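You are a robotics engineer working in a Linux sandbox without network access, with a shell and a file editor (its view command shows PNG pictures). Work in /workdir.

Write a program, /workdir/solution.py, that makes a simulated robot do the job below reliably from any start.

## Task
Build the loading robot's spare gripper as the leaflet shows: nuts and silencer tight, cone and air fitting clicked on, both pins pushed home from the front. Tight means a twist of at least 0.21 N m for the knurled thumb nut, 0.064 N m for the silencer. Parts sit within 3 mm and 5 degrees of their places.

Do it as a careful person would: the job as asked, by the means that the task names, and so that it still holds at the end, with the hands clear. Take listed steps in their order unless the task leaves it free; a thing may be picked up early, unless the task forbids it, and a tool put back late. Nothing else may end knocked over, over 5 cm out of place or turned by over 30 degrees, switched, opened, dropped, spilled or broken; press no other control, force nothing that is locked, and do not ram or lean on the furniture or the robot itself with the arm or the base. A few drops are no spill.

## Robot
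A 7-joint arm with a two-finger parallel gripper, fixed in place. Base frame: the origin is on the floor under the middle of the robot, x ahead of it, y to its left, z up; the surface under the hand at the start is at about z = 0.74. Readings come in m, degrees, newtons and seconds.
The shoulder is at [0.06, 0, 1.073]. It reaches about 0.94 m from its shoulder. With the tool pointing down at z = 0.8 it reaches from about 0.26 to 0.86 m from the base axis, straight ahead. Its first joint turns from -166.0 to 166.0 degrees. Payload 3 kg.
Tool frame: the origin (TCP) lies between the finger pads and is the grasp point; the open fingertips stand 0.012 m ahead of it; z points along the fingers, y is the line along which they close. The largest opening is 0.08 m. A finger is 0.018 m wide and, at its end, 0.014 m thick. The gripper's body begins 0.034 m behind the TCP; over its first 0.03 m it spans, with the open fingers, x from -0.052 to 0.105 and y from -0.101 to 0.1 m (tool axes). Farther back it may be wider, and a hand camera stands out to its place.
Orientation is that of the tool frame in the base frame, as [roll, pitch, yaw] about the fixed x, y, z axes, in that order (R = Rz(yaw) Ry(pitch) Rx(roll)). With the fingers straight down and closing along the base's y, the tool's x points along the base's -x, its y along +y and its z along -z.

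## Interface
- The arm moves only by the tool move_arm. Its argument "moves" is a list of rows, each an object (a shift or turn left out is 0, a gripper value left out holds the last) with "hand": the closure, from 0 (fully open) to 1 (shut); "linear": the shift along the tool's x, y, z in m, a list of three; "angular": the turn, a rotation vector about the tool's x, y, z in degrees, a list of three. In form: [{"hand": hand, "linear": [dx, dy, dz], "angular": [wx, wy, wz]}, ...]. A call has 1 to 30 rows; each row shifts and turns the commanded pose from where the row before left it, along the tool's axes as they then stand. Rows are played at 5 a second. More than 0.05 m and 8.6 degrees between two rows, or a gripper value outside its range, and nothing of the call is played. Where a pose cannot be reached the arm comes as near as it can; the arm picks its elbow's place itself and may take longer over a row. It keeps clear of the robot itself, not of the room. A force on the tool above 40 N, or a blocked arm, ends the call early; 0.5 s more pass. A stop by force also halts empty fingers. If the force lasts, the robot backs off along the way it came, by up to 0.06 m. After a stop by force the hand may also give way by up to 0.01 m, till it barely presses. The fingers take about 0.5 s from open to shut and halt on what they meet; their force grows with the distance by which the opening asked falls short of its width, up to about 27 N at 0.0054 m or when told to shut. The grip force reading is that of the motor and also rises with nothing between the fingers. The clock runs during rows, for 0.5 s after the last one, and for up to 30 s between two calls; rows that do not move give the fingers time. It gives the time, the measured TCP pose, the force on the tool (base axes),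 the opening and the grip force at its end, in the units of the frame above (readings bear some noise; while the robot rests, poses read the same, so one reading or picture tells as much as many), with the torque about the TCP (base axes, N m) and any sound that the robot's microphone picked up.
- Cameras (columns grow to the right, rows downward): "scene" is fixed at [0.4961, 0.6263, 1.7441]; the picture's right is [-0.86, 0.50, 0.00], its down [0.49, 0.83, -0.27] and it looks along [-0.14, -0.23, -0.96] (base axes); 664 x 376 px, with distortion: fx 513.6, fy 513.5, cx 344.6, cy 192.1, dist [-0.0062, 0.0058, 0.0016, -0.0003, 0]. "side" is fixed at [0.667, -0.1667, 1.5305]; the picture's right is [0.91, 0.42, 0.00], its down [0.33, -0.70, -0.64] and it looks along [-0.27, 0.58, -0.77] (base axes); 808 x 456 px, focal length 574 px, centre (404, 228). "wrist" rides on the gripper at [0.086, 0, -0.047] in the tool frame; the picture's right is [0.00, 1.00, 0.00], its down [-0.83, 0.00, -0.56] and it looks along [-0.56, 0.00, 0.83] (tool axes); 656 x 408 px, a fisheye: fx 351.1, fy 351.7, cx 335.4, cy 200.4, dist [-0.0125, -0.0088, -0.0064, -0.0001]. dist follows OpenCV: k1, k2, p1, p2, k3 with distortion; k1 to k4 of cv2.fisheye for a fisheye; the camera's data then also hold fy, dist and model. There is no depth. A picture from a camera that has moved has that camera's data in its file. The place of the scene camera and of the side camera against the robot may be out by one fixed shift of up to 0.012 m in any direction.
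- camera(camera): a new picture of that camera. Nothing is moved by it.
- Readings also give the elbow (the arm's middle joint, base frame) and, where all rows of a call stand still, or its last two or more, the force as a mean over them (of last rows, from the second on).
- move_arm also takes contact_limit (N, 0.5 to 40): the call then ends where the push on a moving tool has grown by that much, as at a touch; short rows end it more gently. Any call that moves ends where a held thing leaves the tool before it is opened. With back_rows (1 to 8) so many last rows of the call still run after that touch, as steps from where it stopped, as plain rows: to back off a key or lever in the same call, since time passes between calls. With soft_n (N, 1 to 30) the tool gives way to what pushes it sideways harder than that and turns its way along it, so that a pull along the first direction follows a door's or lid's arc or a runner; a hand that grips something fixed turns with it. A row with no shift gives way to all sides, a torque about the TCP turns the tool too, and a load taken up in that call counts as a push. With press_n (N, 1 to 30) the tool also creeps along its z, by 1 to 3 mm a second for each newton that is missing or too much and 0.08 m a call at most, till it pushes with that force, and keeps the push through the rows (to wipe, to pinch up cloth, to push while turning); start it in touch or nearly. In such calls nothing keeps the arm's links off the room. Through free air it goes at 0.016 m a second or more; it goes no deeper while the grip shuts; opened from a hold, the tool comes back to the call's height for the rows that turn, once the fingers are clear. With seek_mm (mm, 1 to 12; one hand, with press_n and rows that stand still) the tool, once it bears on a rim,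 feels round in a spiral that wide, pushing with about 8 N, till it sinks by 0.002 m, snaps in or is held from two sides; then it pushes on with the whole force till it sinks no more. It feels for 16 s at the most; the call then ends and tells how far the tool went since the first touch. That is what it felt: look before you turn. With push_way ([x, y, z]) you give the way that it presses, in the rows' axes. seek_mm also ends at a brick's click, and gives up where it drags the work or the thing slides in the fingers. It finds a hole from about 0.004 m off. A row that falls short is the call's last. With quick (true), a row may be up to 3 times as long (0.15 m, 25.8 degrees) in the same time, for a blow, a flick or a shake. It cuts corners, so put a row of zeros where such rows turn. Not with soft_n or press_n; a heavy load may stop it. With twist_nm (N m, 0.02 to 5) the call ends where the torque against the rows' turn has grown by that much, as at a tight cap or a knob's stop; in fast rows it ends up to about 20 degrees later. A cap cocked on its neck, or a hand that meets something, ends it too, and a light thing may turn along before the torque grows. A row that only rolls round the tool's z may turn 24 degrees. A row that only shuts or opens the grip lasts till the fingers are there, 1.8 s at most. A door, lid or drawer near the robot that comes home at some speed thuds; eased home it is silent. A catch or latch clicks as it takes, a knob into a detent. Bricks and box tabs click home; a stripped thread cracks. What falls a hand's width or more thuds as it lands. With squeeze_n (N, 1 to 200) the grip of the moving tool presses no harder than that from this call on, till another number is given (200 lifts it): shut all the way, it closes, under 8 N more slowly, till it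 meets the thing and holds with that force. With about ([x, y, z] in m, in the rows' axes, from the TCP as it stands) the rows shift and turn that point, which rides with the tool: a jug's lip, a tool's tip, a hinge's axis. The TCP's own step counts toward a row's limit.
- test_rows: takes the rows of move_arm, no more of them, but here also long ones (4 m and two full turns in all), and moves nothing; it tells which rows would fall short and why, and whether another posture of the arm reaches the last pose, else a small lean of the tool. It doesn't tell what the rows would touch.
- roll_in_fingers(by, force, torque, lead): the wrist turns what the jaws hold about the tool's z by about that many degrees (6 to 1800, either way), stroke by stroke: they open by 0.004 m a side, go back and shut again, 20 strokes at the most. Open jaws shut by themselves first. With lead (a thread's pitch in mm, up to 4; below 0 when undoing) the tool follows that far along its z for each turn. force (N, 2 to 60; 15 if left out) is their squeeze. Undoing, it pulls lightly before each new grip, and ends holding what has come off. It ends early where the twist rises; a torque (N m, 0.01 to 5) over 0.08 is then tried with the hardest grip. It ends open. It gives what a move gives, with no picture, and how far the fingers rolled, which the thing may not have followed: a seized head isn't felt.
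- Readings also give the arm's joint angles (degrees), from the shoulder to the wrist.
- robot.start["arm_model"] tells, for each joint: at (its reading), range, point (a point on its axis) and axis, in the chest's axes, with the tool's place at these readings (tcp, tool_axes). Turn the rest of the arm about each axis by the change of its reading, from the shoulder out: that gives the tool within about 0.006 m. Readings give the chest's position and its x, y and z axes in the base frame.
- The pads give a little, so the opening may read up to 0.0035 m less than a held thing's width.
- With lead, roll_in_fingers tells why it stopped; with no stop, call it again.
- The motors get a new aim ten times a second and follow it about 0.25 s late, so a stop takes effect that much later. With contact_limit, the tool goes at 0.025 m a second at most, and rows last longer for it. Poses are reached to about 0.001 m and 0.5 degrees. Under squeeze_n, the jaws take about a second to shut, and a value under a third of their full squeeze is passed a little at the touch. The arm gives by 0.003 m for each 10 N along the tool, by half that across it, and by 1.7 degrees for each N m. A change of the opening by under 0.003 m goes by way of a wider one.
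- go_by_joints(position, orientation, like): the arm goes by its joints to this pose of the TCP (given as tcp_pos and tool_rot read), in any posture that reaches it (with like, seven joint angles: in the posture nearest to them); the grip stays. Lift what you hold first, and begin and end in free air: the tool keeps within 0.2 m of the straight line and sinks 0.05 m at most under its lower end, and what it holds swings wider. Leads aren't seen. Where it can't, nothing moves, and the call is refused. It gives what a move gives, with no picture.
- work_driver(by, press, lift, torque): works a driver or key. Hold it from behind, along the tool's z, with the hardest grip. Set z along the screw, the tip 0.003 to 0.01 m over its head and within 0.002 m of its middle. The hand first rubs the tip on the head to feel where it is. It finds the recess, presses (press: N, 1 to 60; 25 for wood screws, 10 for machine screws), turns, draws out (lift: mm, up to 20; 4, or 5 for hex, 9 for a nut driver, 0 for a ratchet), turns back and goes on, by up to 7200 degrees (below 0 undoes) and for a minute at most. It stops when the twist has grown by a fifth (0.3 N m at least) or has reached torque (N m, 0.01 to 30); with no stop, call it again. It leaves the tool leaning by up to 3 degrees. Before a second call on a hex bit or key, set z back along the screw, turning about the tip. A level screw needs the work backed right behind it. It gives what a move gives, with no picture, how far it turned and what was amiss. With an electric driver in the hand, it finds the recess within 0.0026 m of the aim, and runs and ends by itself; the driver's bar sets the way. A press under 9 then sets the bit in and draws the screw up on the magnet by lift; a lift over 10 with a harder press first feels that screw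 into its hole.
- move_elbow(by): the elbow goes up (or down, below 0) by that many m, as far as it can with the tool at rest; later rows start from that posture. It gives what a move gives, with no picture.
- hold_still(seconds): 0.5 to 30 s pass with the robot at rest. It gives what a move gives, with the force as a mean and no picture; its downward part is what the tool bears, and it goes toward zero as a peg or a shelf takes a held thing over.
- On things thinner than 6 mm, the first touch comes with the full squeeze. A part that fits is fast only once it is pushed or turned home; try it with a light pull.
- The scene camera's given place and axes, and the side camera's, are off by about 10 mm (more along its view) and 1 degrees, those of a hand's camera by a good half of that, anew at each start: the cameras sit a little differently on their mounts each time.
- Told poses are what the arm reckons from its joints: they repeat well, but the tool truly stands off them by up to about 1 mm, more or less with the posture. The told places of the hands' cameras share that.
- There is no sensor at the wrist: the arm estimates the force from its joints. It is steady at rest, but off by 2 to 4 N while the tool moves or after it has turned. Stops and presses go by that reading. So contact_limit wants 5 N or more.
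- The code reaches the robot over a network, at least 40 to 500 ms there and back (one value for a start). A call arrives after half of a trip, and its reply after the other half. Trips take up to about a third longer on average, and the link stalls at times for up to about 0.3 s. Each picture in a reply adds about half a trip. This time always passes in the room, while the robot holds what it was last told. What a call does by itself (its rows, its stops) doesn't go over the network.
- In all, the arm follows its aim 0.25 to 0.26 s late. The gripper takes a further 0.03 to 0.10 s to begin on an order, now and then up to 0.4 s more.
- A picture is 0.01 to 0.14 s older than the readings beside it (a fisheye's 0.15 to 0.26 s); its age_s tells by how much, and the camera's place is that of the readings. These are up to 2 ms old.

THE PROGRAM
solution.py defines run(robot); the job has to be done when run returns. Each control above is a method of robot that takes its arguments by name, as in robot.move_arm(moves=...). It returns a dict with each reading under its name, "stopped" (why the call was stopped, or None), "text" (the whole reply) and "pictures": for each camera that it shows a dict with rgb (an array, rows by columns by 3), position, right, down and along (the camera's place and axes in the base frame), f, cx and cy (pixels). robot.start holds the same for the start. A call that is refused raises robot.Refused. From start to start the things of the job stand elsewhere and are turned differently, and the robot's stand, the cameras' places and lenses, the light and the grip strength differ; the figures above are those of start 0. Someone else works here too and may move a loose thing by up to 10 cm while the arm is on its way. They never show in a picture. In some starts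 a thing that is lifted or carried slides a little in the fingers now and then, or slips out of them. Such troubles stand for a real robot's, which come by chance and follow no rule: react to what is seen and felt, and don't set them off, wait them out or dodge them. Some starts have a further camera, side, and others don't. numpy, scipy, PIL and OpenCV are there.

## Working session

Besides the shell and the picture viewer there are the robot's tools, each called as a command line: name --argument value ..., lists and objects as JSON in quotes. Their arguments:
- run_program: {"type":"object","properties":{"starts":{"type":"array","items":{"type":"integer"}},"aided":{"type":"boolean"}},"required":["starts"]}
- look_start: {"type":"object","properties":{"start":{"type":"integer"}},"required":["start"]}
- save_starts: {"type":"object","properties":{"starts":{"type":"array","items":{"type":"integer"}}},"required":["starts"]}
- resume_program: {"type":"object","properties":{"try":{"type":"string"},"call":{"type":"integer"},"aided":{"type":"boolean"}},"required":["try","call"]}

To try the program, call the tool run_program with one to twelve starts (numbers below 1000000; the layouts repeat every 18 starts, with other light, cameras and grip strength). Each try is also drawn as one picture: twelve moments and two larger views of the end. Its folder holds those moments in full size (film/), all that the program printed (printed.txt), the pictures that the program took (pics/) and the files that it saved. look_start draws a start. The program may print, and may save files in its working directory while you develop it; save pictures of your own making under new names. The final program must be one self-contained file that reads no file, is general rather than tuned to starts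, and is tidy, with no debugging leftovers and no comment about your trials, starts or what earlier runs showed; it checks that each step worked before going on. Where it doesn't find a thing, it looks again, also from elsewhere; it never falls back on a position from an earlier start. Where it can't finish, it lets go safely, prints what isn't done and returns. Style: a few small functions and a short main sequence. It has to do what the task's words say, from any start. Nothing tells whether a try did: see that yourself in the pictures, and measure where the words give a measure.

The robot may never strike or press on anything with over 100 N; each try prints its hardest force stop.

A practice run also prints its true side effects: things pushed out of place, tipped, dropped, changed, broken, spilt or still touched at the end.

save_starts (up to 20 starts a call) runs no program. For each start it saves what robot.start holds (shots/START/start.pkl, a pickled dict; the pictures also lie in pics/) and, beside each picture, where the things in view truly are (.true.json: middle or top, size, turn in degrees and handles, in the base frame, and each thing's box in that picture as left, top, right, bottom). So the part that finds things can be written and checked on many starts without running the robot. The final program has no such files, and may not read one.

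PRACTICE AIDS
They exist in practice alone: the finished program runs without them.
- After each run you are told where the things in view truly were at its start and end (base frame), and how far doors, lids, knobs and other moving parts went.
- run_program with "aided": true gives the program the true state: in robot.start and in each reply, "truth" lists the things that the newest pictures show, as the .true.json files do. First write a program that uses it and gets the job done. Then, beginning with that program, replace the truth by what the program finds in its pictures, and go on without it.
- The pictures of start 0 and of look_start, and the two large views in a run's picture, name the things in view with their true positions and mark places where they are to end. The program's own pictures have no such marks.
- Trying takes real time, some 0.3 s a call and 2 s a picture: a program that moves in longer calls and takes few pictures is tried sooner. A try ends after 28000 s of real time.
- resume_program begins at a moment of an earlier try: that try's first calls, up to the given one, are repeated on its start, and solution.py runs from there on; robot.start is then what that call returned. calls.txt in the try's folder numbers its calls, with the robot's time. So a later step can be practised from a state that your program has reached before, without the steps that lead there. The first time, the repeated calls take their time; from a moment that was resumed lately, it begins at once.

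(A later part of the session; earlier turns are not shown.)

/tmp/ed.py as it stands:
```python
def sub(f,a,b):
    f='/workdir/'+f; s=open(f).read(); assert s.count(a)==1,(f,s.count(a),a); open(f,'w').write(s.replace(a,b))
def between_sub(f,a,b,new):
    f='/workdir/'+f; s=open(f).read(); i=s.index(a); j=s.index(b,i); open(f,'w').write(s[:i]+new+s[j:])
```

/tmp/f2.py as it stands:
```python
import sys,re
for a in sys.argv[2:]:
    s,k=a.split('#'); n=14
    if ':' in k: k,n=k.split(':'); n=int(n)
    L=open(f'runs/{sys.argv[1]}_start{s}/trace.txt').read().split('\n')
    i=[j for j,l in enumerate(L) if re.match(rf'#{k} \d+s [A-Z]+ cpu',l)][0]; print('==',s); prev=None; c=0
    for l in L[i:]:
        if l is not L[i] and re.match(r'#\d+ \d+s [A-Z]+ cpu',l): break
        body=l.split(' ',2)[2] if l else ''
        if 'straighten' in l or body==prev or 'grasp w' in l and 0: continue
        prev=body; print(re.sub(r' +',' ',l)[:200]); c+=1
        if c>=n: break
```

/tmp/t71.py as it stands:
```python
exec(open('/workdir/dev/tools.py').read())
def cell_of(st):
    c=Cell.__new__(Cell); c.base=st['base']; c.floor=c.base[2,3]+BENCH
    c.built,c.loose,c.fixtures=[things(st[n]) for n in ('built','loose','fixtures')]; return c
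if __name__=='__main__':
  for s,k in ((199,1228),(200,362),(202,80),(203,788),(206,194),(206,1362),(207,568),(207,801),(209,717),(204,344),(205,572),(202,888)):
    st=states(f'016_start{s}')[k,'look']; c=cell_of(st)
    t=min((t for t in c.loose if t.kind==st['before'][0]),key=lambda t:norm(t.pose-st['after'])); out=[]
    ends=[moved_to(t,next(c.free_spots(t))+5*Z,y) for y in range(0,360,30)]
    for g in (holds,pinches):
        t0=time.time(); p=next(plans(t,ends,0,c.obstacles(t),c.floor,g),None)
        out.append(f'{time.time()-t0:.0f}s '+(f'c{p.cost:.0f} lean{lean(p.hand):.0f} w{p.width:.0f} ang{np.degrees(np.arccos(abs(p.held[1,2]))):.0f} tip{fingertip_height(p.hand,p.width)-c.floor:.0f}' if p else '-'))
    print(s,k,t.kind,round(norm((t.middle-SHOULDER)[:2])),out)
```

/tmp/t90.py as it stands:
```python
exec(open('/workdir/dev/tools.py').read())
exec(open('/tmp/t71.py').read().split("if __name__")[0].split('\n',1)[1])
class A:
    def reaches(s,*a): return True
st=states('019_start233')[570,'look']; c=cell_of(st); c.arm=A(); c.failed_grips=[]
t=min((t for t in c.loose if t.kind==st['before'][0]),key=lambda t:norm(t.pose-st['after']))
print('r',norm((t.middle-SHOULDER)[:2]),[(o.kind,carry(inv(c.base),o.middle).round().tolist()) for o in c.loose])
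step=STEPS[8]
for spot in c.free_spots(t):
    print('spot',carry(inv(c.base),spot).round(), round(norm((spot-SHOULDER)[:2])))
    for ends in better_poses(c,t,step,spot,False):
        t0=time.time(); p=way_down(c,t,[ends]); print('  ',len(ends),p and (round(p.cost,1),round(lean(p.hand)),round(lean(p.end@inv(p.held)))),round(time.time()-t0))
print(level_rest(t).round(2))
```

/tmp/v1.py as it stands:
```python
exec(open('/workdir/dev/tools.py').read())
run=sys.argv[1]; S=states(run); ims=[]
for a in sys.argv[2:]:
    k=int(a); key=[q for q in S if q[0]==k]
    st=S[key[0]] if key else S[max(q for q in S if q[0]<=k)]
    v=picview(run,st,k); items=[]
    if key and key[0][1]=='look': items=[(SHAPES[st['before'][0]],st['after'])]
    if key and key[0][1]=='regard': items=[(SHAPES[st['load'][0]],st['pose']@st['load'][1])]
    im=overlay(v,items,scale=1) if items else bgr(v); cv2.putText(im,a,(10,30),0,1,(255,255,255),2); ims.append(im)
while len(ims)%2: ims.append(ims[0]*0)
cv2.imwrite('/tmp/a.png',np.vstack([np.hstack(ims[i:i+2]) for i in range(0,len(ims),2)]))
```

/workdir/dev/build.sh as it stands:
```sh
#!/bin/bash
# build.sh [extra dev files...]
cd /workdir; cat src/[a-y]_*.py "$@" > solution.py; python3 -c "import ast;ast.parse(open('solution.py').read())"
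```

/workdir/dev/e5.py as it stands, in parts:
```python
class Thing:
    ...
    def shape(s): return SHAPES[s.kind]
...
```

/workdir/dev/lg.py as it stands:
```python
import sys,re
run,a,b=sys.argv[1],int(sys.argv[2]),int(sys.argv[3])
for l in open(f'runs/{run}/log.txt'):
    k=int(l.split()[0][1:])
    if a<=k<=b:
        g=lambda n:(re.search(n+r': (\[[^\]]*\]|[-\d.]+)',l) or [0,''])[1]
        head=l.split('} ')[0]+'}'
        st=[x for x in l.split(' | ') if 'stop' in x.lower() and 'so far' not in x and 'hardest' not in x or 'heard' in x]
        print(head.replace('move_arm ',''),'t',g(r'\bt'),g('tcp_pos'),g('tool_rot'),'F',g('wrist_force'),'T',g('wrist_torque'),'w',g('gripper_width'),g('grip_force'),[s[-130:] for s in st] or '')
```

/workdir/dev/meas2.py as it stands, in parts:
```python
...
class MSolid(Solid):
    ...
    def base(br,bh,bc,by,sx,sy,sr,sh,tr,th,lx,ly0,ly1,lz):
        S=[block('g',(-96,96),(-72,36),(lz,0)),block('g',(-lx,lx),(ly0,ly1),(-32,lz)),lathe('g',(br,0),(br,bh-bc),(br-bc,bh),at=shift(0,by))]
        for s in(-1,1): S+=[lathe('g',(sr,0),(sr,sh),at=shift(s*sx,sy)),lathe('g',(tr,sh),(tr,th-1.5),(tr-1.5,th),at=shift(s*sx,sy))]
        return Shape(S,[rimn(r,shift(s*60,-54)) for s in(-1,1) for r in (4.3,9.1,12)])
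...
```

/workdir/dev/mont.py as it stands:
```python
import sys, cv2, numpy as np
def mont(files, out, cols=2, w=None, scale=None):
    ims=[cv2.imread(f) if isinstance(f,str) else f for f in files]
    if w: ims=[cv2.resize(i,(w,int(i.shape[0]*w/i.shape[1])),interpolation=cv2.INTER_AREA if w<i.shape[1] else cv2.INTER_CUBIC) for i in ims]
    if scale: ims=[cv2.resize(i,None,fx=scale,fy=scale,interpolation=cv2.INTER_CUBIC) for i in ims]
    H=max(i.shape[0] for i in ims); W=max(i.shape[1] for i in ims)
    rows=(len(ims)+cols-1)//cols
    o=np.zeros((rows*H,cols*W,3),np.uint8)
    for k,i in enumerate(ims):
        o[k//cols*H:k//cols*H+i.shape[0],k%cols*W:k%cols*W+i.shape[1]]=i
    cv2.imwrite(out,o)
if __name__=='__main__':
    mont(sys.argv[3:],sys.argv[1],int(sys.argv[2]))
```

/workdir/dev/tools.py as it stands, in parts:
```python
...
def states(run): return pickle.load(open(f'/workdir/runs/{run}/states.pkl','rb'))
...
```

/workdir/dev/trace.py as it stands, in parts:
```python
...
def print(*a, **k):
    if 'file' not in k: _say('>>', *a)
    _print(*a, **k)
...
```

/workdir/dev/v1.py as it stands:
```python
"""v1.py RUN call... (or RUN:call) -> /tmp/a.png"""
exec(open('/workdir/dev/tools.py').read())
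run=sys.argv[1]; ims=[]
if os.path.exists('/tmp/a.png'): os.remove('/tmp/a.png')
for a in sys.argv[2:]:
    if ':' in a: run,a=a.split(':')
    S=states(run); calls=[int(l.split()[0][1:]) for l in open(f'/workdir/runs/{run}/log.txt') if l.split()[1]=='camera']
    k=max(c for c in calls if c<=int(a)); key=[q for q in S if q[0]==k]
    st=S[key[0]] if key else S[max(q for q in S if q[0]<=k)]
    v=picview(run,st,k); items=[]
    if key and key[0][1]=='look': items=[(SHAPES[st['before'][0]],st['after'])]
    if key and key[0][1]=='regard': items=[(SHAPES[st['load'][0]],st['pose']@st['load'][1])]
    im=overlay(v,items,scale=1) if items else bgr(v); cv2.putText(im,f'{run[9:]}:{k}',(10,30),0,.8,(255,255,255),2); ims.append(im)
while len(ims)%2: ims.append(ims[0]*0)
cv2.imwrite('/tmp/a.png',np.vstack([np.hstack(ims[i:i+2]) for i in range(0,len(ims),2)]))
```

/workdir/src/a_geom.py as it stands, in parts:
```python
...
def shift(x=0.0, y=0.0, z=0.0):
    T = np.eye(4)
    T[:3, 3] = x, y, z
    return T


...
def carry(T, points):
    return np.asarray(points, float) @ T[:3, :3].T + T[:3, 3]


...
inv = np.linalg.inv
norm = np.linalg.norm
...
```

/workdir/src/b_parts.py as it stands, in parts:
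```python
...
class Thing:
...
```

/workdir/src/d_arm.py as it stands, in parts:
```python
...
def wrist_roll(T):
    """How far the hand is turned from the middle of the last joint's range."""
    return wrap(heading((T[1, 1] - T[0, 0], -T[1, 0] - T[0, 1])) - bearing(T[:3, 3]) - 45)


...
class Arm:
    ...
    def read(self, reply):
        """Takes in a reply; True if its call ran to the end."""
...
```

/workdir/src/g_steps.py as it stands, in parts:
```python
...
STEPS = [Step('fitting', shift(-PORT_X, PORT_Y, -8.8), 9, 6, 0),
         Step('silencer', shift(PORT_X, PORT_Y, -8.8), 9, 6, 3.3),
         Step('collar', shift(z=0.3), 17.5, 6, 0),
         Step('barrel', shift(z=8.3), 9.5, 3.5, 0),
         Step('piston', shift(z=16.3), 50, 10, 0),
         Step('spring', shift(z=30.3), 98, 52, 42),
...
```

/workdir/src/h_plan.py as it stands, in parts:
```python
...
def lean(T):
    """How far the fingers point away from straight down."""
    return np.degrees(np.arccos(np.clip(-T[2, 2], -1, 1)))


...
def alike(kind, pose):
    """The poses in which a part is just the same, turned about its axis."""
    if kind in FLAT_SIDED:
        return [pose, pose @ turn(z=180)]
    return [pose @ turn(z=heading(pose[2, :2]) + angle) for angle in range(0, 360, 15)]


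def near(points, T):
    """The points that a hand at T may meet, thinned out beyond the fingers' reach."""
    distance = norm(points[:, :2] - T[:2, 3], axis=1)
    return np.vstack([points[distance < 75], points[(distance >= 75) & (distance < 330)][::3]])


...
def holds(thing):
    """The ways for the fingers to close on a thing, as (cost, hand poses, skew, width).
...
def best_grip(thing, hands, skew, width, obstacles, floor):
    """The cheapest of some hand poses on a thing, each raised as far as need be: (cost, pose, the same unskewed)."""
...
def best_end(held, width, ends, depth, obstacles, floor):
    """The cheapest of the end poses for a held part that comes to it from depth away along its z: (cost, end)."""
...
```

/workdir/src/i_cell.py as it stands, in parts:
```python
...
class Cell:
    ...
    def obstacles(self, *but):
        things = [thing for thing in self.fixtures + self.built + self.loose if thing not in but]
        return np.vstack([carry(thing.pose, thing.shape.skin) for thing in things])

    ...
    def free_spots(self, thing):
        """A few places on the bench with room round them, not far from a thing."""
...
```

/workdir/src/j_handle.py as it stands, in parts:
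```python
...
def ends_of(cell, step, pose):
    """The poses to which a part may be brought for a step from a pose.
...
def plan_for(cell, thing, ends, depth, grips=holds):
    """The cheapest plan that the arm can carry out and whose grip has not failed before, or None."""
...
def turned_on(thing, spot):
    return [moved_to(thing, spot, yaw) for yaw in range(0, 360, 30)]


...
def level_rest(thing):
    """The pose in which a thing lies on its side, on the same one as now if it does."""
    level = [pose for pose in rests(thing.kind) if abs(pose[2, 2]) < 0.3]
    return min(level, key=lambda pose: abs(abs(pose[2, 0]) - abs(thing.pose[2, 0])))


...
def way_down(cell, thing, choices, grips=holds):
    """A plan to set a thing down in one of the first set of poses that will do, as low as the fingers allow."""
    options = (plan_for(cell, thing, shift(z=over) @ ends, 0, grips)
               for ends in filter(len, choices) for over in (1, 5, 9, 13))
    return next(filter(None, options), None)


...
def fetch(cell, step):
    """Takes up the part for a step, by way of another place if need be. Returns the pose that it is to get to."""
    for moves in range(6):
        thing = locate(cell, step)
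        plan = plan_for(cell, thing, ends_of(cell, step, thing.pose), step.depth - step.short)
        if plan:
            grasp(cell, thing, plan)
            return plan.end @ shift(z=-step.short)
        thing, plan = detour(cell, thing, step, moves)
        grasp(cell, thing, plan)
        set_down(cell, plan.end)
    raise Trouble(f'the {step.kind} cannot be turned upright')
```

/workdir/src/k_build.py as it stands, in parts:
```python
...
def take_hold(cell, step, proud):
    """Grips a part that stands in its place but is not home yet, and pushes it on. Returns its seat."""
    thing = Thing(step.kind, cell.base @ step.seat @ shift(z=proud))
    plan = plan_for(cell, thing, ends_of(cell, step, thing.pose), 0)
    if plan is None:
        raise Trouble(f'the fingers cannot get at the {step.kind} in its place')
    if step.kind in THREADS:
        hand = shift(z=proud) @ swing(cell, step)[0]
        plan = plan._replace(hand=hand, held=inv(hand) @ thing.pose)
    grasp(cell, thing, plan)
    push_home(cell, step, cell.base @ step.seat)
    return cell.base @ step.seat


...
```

```bash
cd /workdir; python3 /tmp/f2.py 020 '300#456:120' | tail -n +22 | grep -v "FORGET\|None$\|went since\|look True\|grasp w\|stock" | cut -c1-170; python3 dev/v1.py 020_start300 984 1008 1046 1022; python3 - <<'E'
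import pickle
exec(open('/workdir/dev/tools.py').read())
st=states('020_start300')[458,'look']; print([(k,carry(inv(st['base']),Thing(k,p).middle).round().tolist()) for k,p in st['loose']])
E
```

```text
#503 832s plan holds nut[-255, -36, -22]z-1.0 0.88 c5.8 lean 0/0 roll -18/-18 w28.6 at [-0. -0. 6.3]
#504 832s plan holds nut[-255, -36, -22]z-1.0 0.88 c32.8 lean 35/55 roll 12/36 w28.6 at [-0. -0. 1.2]
#504 832s detour 2 nut[-255, -36, -22]z-1.0 0.88 end z 0.0
#511 850s set down at [-353. -116.5 -9. ]
#514 856s regard True 27 [-1.2 -0. 0. -0. 0.5 0. ] 0.88 0.88 
#527 876s plan holds nut[-345, -111, -18]z0.0 0.89 c14.1 lean 30/60 roll 32/-110 w28.6 at [-0.6 -5.6 20. ]
#537 895s regard True 21 [-1. -0.1 -0.2 0. 9.2 -0. ] 0.6 0.7 
#549 943s push False [16.2, 10.4, 9.1, 10.8, 10.3, 10.5] at [ 1.1 6. 10.5] F [-1.5 1.7 0.2] J [62, 32, -28, 109, 49, 87, 26]
#551 944s regard False 21 [-0. -0. 0. -0. -0. -0.] 0.09 0.13 
#553 946s regard False 21 [-0. -0. 0. -0. -0. -0.] 0.07 0.18 
#555 947s regard False 21 [-0. -0. 0. -0. -0. -0.] 0.04 0.15 
#557 949s regard False 21 [-0. -0. 0. -0. -0. -0.] 0.06 0.16 
#558 950s >> Trying again: the nut does not sit right in the fingers.
#558 950s set down at [-355.1 -110.9 -18.4]
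#561 958s regard False 27 [-0. -0. 0. -0. -0. -0.] 0.09 0.21 
#569 972s inspect None [(0.8, 0.13), (3.9, 0.14), (8.3, 0.13)] 
#580 990s plan holds nut[-345, -110, -18]z0.0 0.93 c14.0 lean 30/60 roll 3/-110 w28.6 at [-0.6 -5.6 20. ]
#591 1010s regard True 21 [-1. -0.1 -0.3 0. 9.9 -0. ] 0.62 0.73 
#598 1026s push True [17.0, 10.5, 10.2, 7.8] at [0.3 2.8 7.8] F [-0.6 0.6 1.8] J [69, 36, -37, 108, 54, 91, 23]
#598 1026s fasten False left 7.8 F [-0.6 0.6 1.8]
#604 1035s inspect 7.2 [(0.8, 0.22), (7.2, 0.84), (3.2, 0.2)] 
#605 1035s plan holds nut[80, 0, 99] 1.00 c1.2 lean 0/0 roll 15/20 w28.6 at [ 0. 0. 20.]
#613 1048s push True [7.2] at [-0.4 0.6 7.2] F [-0.5 0. -0.1] J [48, 13, 2, 133, -1, 34, -135]
#617 1055s thread caught 100 left 6.8
#747 1228s fasten True [90/100] 8! 11! left 0.1 F [ 0.6 -0.3 1.7]
#751 1236s inspect -0.3 [(-0.3, 0.78), (4.9, 0.23), (6.5, 0.17)] 
[('cone', [-324.0, 36.0, -18.0]), ('pad', [108.0, -153.0, -15.0]), ('pad', [228.0, -21.0, -15.0]), ('pin', [206.0, -163.0, -16.0]), ('pin', [249.0, -125.0, -16.0]), ('jaw', [251.0, 163.0, 10.0]), ('bush', [-124.0, 28.0, -13.0]), ('jaw', [86.0, 78.0, -16.0]), ('nut', [-259.0, -25.0, -22.0])]
```

View /tmp/a.png

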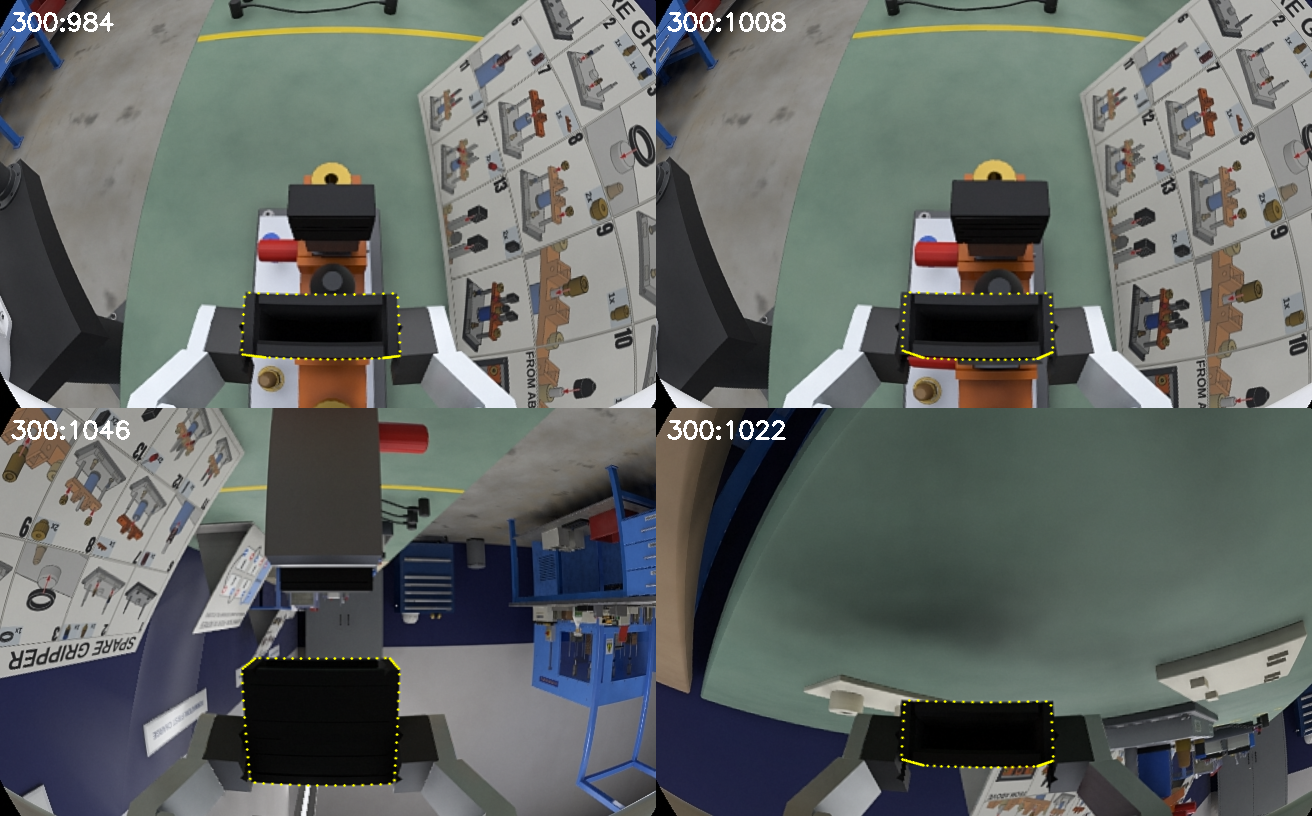

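```bash
cd /workdir; export OMP_NUM_THREADS=1; sed -i "s/states('019_start233')\[570,'look'\]/states(sys.argv[1])[int(sys.argv[2]),'look']/" /tmp/t90.py; python3 /tmp/t90.py 020_start300 458 | head -9; grep -c "" runs/020_start300/log.txt; python3 dev/lg.py 020_start300 459 461 | cut -c1-200; cat > /tmp/t91.py <<'E'
exec(open('/workdir/dev/tools.py').read())
exec(open('/tmp/t71.py').read().split("if __name__")[0].split('\n',1)[1])
st=states('020_start300')[458,'look']; c=cell_of(st)
t=min((t for t in c.loose if t.kind==st['before'][0]),key=lambda t:norm(t.pose-st['after']))
print(t.pose, c.floor, carry(t.pose,t.shape.corners)[:,2].min()-c.floor)
O=near(c.obstacles(t),t.pose); spot=list(c.free_spots(t))[2]
lying=turned_on(Thing(t.kind,level_rest(t)),spot); ends=[e for p in lying for e in alike(t.kind,p)]
for extra,hands,skew,width in holds(t):
    if lean(hands[0])<24: continue
    cost,hand,sq=best_grip(t,hands,skew,width,O,c.floor)
    if hand is None: print(round(lean(hands[0])),round(hands[0][2,0],1),extra,'no grip'); continue
    held=inv(sq)@t.pose
    print(round(lean(hands[0])),round(hands[0][2,0],1),extra,round(cost,1),inv(held)[:3,3].round(1),[round(best_end(held,width,shift(z=o)@ends,0,near(c.obstacles(t),ends[0]),c.floor)[0],1) for o in (1,5,9,13,17)])
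E
python3 /tmp/t91.py
```

```text
r 626.3630008830802 [('cone', [-324.0, 36.0, -18.0]), ('pad', [108.0, -153.0, -15.0]), ('pad', [228.0, -21.0, -15.0]), ('pin', [206.0, -163.0, -16.0]), ('pin', [249.0, -125.0, -16.0]), ('jaw', [251.0, 163.0, 10.0]), ('bush', [-124.0, 28.0, -13.0]), ('jaw', [86.0, 78.0, -16.0]), ('nut', [-259.0, -25.0, -22.0])]
spot [-255.  -35.  -32.] 616
   144 None 3
   96 None 3
   288 None 3
spot [-330.  -95.  -32.] 622
   240 None 3
   120 None 3
   288 None 3
1060
#459 test_rows n=6 {} t    F  T  w   
#460 n=8 {} t 745.8 [0.1414, 0.6211, 0.7839] [-179.7, 0.1, -80.7] F [-0.4, 0.7, -1.0] T [-0.02, -0.17, 0.19] w 0.0347 0.0 
#461 n=1 {'squeeze_n': 200} t 747.1 [0.1414, 0.6212, 0.784] [-179.7, 0.1, -80.7] F [-0.3, 0.5, -0.4] T [-0.02, -0.15, 0.12] w 0.0376 0.1 
[[ -1.    -0.01   0.   141.67]
 [ -0.01   1.    -0.   621.02]
 [ -0.    -0.    -1.   759.99]
 [  0.     0.     0.     1.  ]] 739.3928459509897 0.00022154944599606097
25 -0.4 0.0 no grip
30 -0.5 0.0 no grip
35 -0.6 0.0 no grip
40 -0.6 0.0 no grip
45 -0.7 0.0 no grip
50 -0.8 0.0 no grip
55 -0.8 0.0 no grip
55 0.8 0.0 no grip
50 0.8 0.0 no grip
45 0.7 0.0 no grip
40 0.6 0.0 no grip
35 0.6 0.0 no grip
30 0.5 0.0 no grip
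25 0.4 0.0 no grip
25 -0.4 0.75 8.7 [-0.  -0.   3.6] [inf, inf, inf, inf, inf]
30 -0.5 0.75 10.6 [-0.  -0.   3.3] [inf, inf, inf, inf, np.float64(11.5)]
35 -0.6 0.75 20.3 [-0.  -0.   1.2] [inf, inf, np.float64(12.4), np.float64(9.8), np.float64(8.3)]
40 -0.6 0.75 no grip
45 -0.7 0.75 no grip
50 -0.8 0.75 no grip
55 -0.8 0.75 no grip
55 0.8 0.75 no grip
50 0.8 0.75 15.2 [-0.  -0.   3.6] [inf, inf, inf, inf, np.float64(10.1)]
45 0.7 0.75 11.9 [-0.  -0.   3.4] [inf, inf, inf, inf, inf]
40 0.6 0.75 10.1 [-0.  -0.   3.2] [inf, inf, inf, inf, inf]
35 0.6 0.75 9.2 [-0.  -0.   3.2] [inf, inf, inf, inf, inf]
30 0.5 0.75 8.8 [-0.  -0.   3.3] [inf, inf, inf, inf, inf]
25 0.4 0.75 8.5 [-0.  -0.   3.6] [inf, inf, inf, inf, inf]
```

```bash
cd /workdir; for a in "302 468" "303 496" "304 481" "305 573" "309 428"; do set -- $a; echo == $1; python3 dev/lg.py 020_start$1 $(($2-3)) $(($2+2)) | cut -c1-210; done; grep -h "fasten" runs/020_*/trace.txt | grep "\[" | sed 's/.*fasten//' | cut -c1-60 | head -40
```

```text
== 302
#465 n=5 {} t 761.3 [0.3352, -0.3221, 0.8749] [-180.0, -0.1, -83.8] F [0.9, -2.2, 2.6] T [0.35, 0.08, -0.09] w 0.0348 0.1 
#466 n=2 {} t 762.5 [0.3353, -0.322, 0.875] [180.0, 0.0, -84.8] F [1.0, -1.5, 2.7] T [0.27, 0.07, -0.08] w 0.0348 0.0 
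#467 n=1 {'squeeze_n': 30} t 763.8 [0.3357, -0.322, 0.8748] [180.0, -0.1, -84.8] F [0.9, -4.1, 2.9] T [0.12, 0.21, -0.17] w 0.0283 28.0 
#468 n=5 {} t 765.4 [0.3356, -0.3217, 0.8753] [179.9, -0.1, -139.9] F [-2.2, 0.7, 2.3] T [0.03, -0.01, 0.22] w 0.0283 27.3 ['the force on the tool passed its limit at 40 N (the readings are from after the stop)
#469 n=1 {'squeeze_n': 200} t 766.5 [0.3356, -0.3217, 0.8753] [179.9, -0.1, -140.4] F [-1.3, -0.9, -0.1] T [0.02, -0.11, 0.07] w 0.0344 0.0 
#470 n=3 {} t 767.9 [0.3359, -0.3216, 0.8756] [-180.0, -0.2, -83.9] F [0.4, -1.9, 2.3] T [0.14, 0.0, 0.15] w 0.0344 0.0 
== 303
#493 n=5 {} t 746.3 [0.3228, 0.4772, 0.8765] [179.5, 0.2, 6.5] F [-0.1, -1.7, -2.3] T [-0.05, 0.31, -0.12] w 0.0342 0.1 
#494 n=2 {} t 747.3 [0.3212, 0.478, 0.8753] [-179.9, -0.1, 5.6] F [0.6, -1.8, -3.4] T [0.0, 0.29, -0.09] w 0.0342 0.0 
#495 n=1 {'squeeze_n': 30} t 748.2 [0.3213, 0.4775, 0.8755] [-179.9, -0.1, 5.6] F [1.1, -2.0, -3.5] T [0.05, 0.29, -0.14] w 0.028 26.2 
#496 n=5 {} t 749.4 [0.3213, 0.4778, 0.8754] [-179.8, 0.0, -20.0] F [0.6, 0.4, -1.4] T [0.35, 0.19, -0.21] w 0.0284 24.6 ['the force on the tool passed its limit at 40 N (the readings are from after the stop); 
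#497 n=1 {'squeeze_n': 200} t 750.3 [0.3212, 0.4778, 0.8754] [-179.8, 0.0, -20.0] F [0.6, -1.0, -1.7] T [0.16, 0.23, -0.22] w 0.0342 0.0 
#498 n=2 {} t 751.3 [0.3215, 0.4779, 0.8758] [-179.8, -0.2, 6.8] F [-0.8, -0.9, -1.0] T [-0.03, 0.02, 0.07] w 0.0342 0.0 
== 304
#478 n=5 {} t 728.6 [0.6636, 0.0123, 0.8756] [-179.8, -0.2, -38.3] F [-0.4, -0.4, -1.4] T [0.18, -0.07, -0.12] w 0.0343 0.1 
#479 n=2 {} t 729.7 [0.6647, 0.0105, 0.8748] [-179.7, -0.2, -39.3] F [0.8, -0.1, -0.7] T [0.0, 0.14, -0.11] w 0.0343 0.0 
#480 n=1 {'squeeze_n': 30} t 730.7 [0.6648, 0.011, 0.8749] [-179.8, 0.3, -39.2] F [-2.0, -0.1, -0.1] T [-0.13, 0.12, -0.09] w 0.0275 31.0 
#481 n=5 {} t 732.4 [0.6644, 0.0104, 0.8745] [179.7, 0.3, -110.6] F [-0.4, -3.1, -1.0] T [0.19, -0.16, 0.11] w 0.0282 31.3 ['the force on the tool passed its limit at 40 N (the readings are from after the stop)
#482 n=1 {'squeeze_n': 200} t 733.4 [0.6644, 0.0104, 0.8744] [179.7, 0.3, -110.6] F [-0.5, -3.1, -1.8] T [0.28, -0.29, -0.08] w 0.0343 0.0 
#483 n=4 {} t 734.9 [0.6639, 0.0104, 0.8743] [-179.9, 0.2, -39.1] F [0.3, -0.3, -1.5] T [0.0, 0.06, -0.22] w 0.0343 0.1 
== 305
#570 n=5 {} t 881.5 [0.4696, 0.3298, 0.8752] [179.8, 0.2, 9.0] F [-0.5, 1.3, -0.2] T [-0.01, -0.19, 0.19] w 0.035 0.1 
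#571 n=2 {} t 882.6 [0.4696, 0.3296, 0.8743] [179.8, 0.3, 8.4] F [0.1, 0.8, -0.1] T [0.1, -0.03, 0.11] w 0.035 0.1 
#572 n=1 {'squeeze_n': 30} t 883.8 [0.4702, 0.3297, 0.874] [-179.8, -0.1, 8.4] F [-0.3, 0.5, 0.6] T [0.07, -0.1, 0.21] w 0.0281 30.4 
#573 n=5 {} t 885.4 [0.4701, 0.3293, 0.8738] [-179.9, 0.2, -61.5] F [0.9, 0.0, 0.0] T [0.21, 0.17, 0.44] w 0.0277 29.8 ['the force on the tool passed its limit at 40 N (the readings are from after the stop); th
#574 n=1 {'squeeze_n': 200} t 886.4 [0.4702, 0.3292, 0.8739] [180.0, 0.2, -61.9] F [0.0, 0.5, 0.6] T [0.11, -0.08, 0.16] w 0.0347 0.1 
#575 n=4 {} t 887.9 [0.4701, 0.3297, 0.8736] [-180.0, -0.1, 8.9] F [-0.9, 0.5, 1.3] T [0.06, -0.08, 0.17] w 0.0347 0.0 
== 309
#425 n=5 {} t 683.3 [0.3223, 0.4063, 0.8751] [180.0, 0.2, 7.7] F [0.0, -0.2, -0.8] T [0.05, -0.04, -0.04] w 0.0343 0.1 
#426 n=2 {} t 684.3 [0.3216, 0.4067, 0.8749] [180.0, 0.2, 6.8] F [1.5, -1.0, -1.0] T [0.28, 0.18, -0.08] w 0.0343 0.0 
#427 n=1 {'squeeze_n': 30} t 685.3 [0.3216, 0.4066, 0.8749] [180.0, 0.2, 6.9] F [1.7, -0.6, -1.2] T [0.09, 0.2, -0.01] w 0.0277 27.8 
#428 n=5 {} t 686.4 [0.3213, 0.4067, 0.8748] [-179.9, -0.2, -13.9] F [-0.3, 1.6, -1.0] T [-0.29, -0.12, 0.0] w 0.0282 24.4 ['the force on the tool passed its limit at 40 N (the readings are from after the stop)
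#429 n=1 {'squeeze_n': 200} t 687.4 [0.3213, 0.4067, 0.8748] [-179.9, -0.2, -13.9] F [0.1, 0.1, -0.9] T [-0.02, -0.05, 0.01] w 0.0341 0.0 
#430 n=1 {} t 688.2 [0.321, 0.407, 0.8752] [-179.9, -0.2, 7.7] F [-0.5, 0.1, -1.5] T [0.02, -0.09, -0.15] w 0.0341 0.1 
 True  left -1.4 F [ 0.2 -1.8  7.2]
 True [135/80] 3! 8! left 2.2 F [-3.1  1.7  1.1]
 True  left -0.5 F [-1.   0.5  3.9]
 True  left 0.7 F [-0.7  0.1  2.3]
 True  left 0.3 F [-1.1 -1.6  3.9]
 True  left 38.0 F [ 0.6  0.6 -2.7]
 True  left -0.3 F [-0.4 -1.6  3.3]
 True [75/105] 89! 8! left 1.2 F [0.6 0.2 1.2]
 False  left 7.8 F [-0.6  0.6  1.8]
 True [90/100] 8! 11! left 0.1 F [ 0.6 -0.3  1.7]
 True  left 1.1 F [-1.7 -0.7  5.1]
 True  left 1.4 F [ 0.  -0.4  4.7]
 True  left 0.9 F [-2.4 -1.2  2.9]
 True  left 0.5 F [-0.5 -0.4  2.5]
 True  left -0.8 F [ 1.6 -0.4 -0.2]
 True  left 0.3 F [-2.7  1.3  1.8]
 True  left -0.3 F [0.2 1.3 5. ]
 True  left -0.1 F [0.1 0.2 2. ]
 True  left 0.7 F [-1.3 -1.3  3.9]
 False  left 0.8 F [-0.3  1.2  2.6]
 True [135/75] 2! 8! left 1.3 F [ 0.9 -1.1  0.6]
 True  left -0.7 F [-1.5 -1.6  4.6]
 True  left 1.0 F [-1.  -2.6  3.8]
 True  left 0.5 F [ 0.2 -1.1  2.4]
 True  left 38.6 F [ 0.6  0.4 -0.1]
 True  left 0.2 F [-1.1 -2.3  3.9]
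 True [80/105] 22! 45! left 1.9 F [ 0.2 -0.5 -0.5]
 True [95/100] 3! 100 19! left 2.2 F [-2.1 -2.5  0.5]
 True  left -0.6 F [-0.5 -1.1  2.4]
 True  left 0.4 F [-1.2 -1.4  4.9]
 True  left 1.0 F [-1.  -2.7  4.8]
 True  left 0.9 F [ 0.5 -4.1  5.1]
 True  left 2.3 F [-0.6 -0.9  2. ]
 True  left -1.2 F [ 0.1  0.5 -0.5]
 True  left -0.2 F [-0.9 -1.9  6. ]
 True  left -0.1 F [-1.5 -1.9  5.9]
 True  left 0.6 F [-5.  -0.7  4.1]
 True [135/50] 11! 10! left 1.8 F [2.3 2.3 0.8]
 True  left -0.9 F [1.7 2.4 3.6]
 True  left 0.2 F [ 1.  -1.2  3.2]
```

```bash
cd /workdir; cat > /tmp/e.py <<'E'
exec(open('/tmp/ed.py').read())
sub('src/k_build.py',"    plan = plan_for(cell, thing, ends_of(cell, step, thing.pose), 0)\n","    plan = plan_for(cell, thing, ends_of(cell, step, thing.pose), step.depth - step.short)\n")
sub('src/j_handle.py',"for over in (1, 5, 9, 13))","for over in (1, 5, 9, 13, 18))")
E
python3 /tmp/e.py; export OMP_NUM_THREADS=1; python3 /tmp/t90.py 020_start300 458 | sed -n 2,9p; cat > /tmp/t92.py <<'E'
exec(open('/workdir/dev/tools.py').read())
exec(open('/tmp/t71.py').read().split("if __name__")[0].split('\n',1)[1])
class A:
    def reaches(s,*a): return True
for run in sys.argv[1:]:
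  S=states(run); out=[]
  for (k,tag),st in S.items():
    if tag!='inspect': continue
    step=STEPS[st['step']]
    if len(st['built'])-1!=st['step']: continue
    c=cell_of(st); c.arm=A(); c.failed_grips=[]
    t=Thing(step.kind,c.base@step.seat@shift(z=max(step.short,3) if step.kind!='spring' else 0))
    p=plan_for(c,t,ends_of(c,step,t.pose),step.depth-step.short)
    out.append(f"{step.kind} {p and (round(p.cost),round(lean(p.hand)),round(wrist_roll(p.hand)))}")
  print(run,'; '.join(out))
E
python3 /tmp/t92.py 020_start310 020_start302 020_start304
```

```text
spot [-255.  -35.  -32.] 616
   144 (np.float64(25.6), 50, 40) 2
   96 (np.float64(23.4), 30, 60) 2
   288 (np.float64(22.5), 30, 60) 3
spot [-330.  -95.  -32.] 622
   240 (np.float64(22.5), 30, 60) 3
   120 (np.float64(22.5), 30, 60) 3
   288 (np.float64(22.5), 30, 60) 3
020_start310 fitting (6, 0, 101); silencer (4, 0, 69); collar (4, 0, -11); barrel (1, 0, -11); piston (1, 0, -26); spring None; head (5, 0, 29); nut (1, 0, -4); nut (1, 0, 12); bush (5, 0, 34); cone (2, 0, -11); jaw (1, 0, 29); jaw (1, 0, 35); pin (13, 25, 117); pin (14, 25, 124); pin (14, 25, 124); pad (3, 0, -61); pad (3, 0, -55)
020_start302 fitting (6, 0, 22); silencer (5, 0, -81); collar (4, 0, 14); barrel (1, 0, 14); piston (1, 0, -31); spring None; head (6, 0, 56); nut (1, 0, 19); nut (1, 0, -81); bush (5, 0, 59); cone (2, 0, -16); jaw (2, 0, 56); jaw (2, 0, 64); pin (23, 25, -33); pin (21, 25, -24); pad (3, 0, -34); pad (3, 0, -26)
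020_start304 fitting (6, 0, 16); silencer (5, 0, -92); silencer (5, 0, -92); collar (4, 0, 6); barrel (1, 0, 6); piston (1, 0, -24); spring None; head (5, 0, 49); nut (1, 0, 14); nut (1, 0, 29); bush (5, 0, 51); cone (2, 0, -24); jaw (1, 0, 49); jaw (2, 0, 54); pin (14, 25, 139); pin (16, 30, -35); pad (3, 0, -41); pad (3, 0, -36)
```

```bash
cd /workdir; dev/build.sh; cp -r src bak/src_021; cp solution.py bak/solution_021.py; awk 'length>120{print FILENAME": "FNR": "length}' solution.py; python3 -m pyflakes solution.py 2>&1 | head; grep -n "start [0-9]\|trial\|debug\|TODO\|open(" solution.py | head; wc -l solution.py
```

```text
python3.13: No module named pyflakes
1849 solution.py
```

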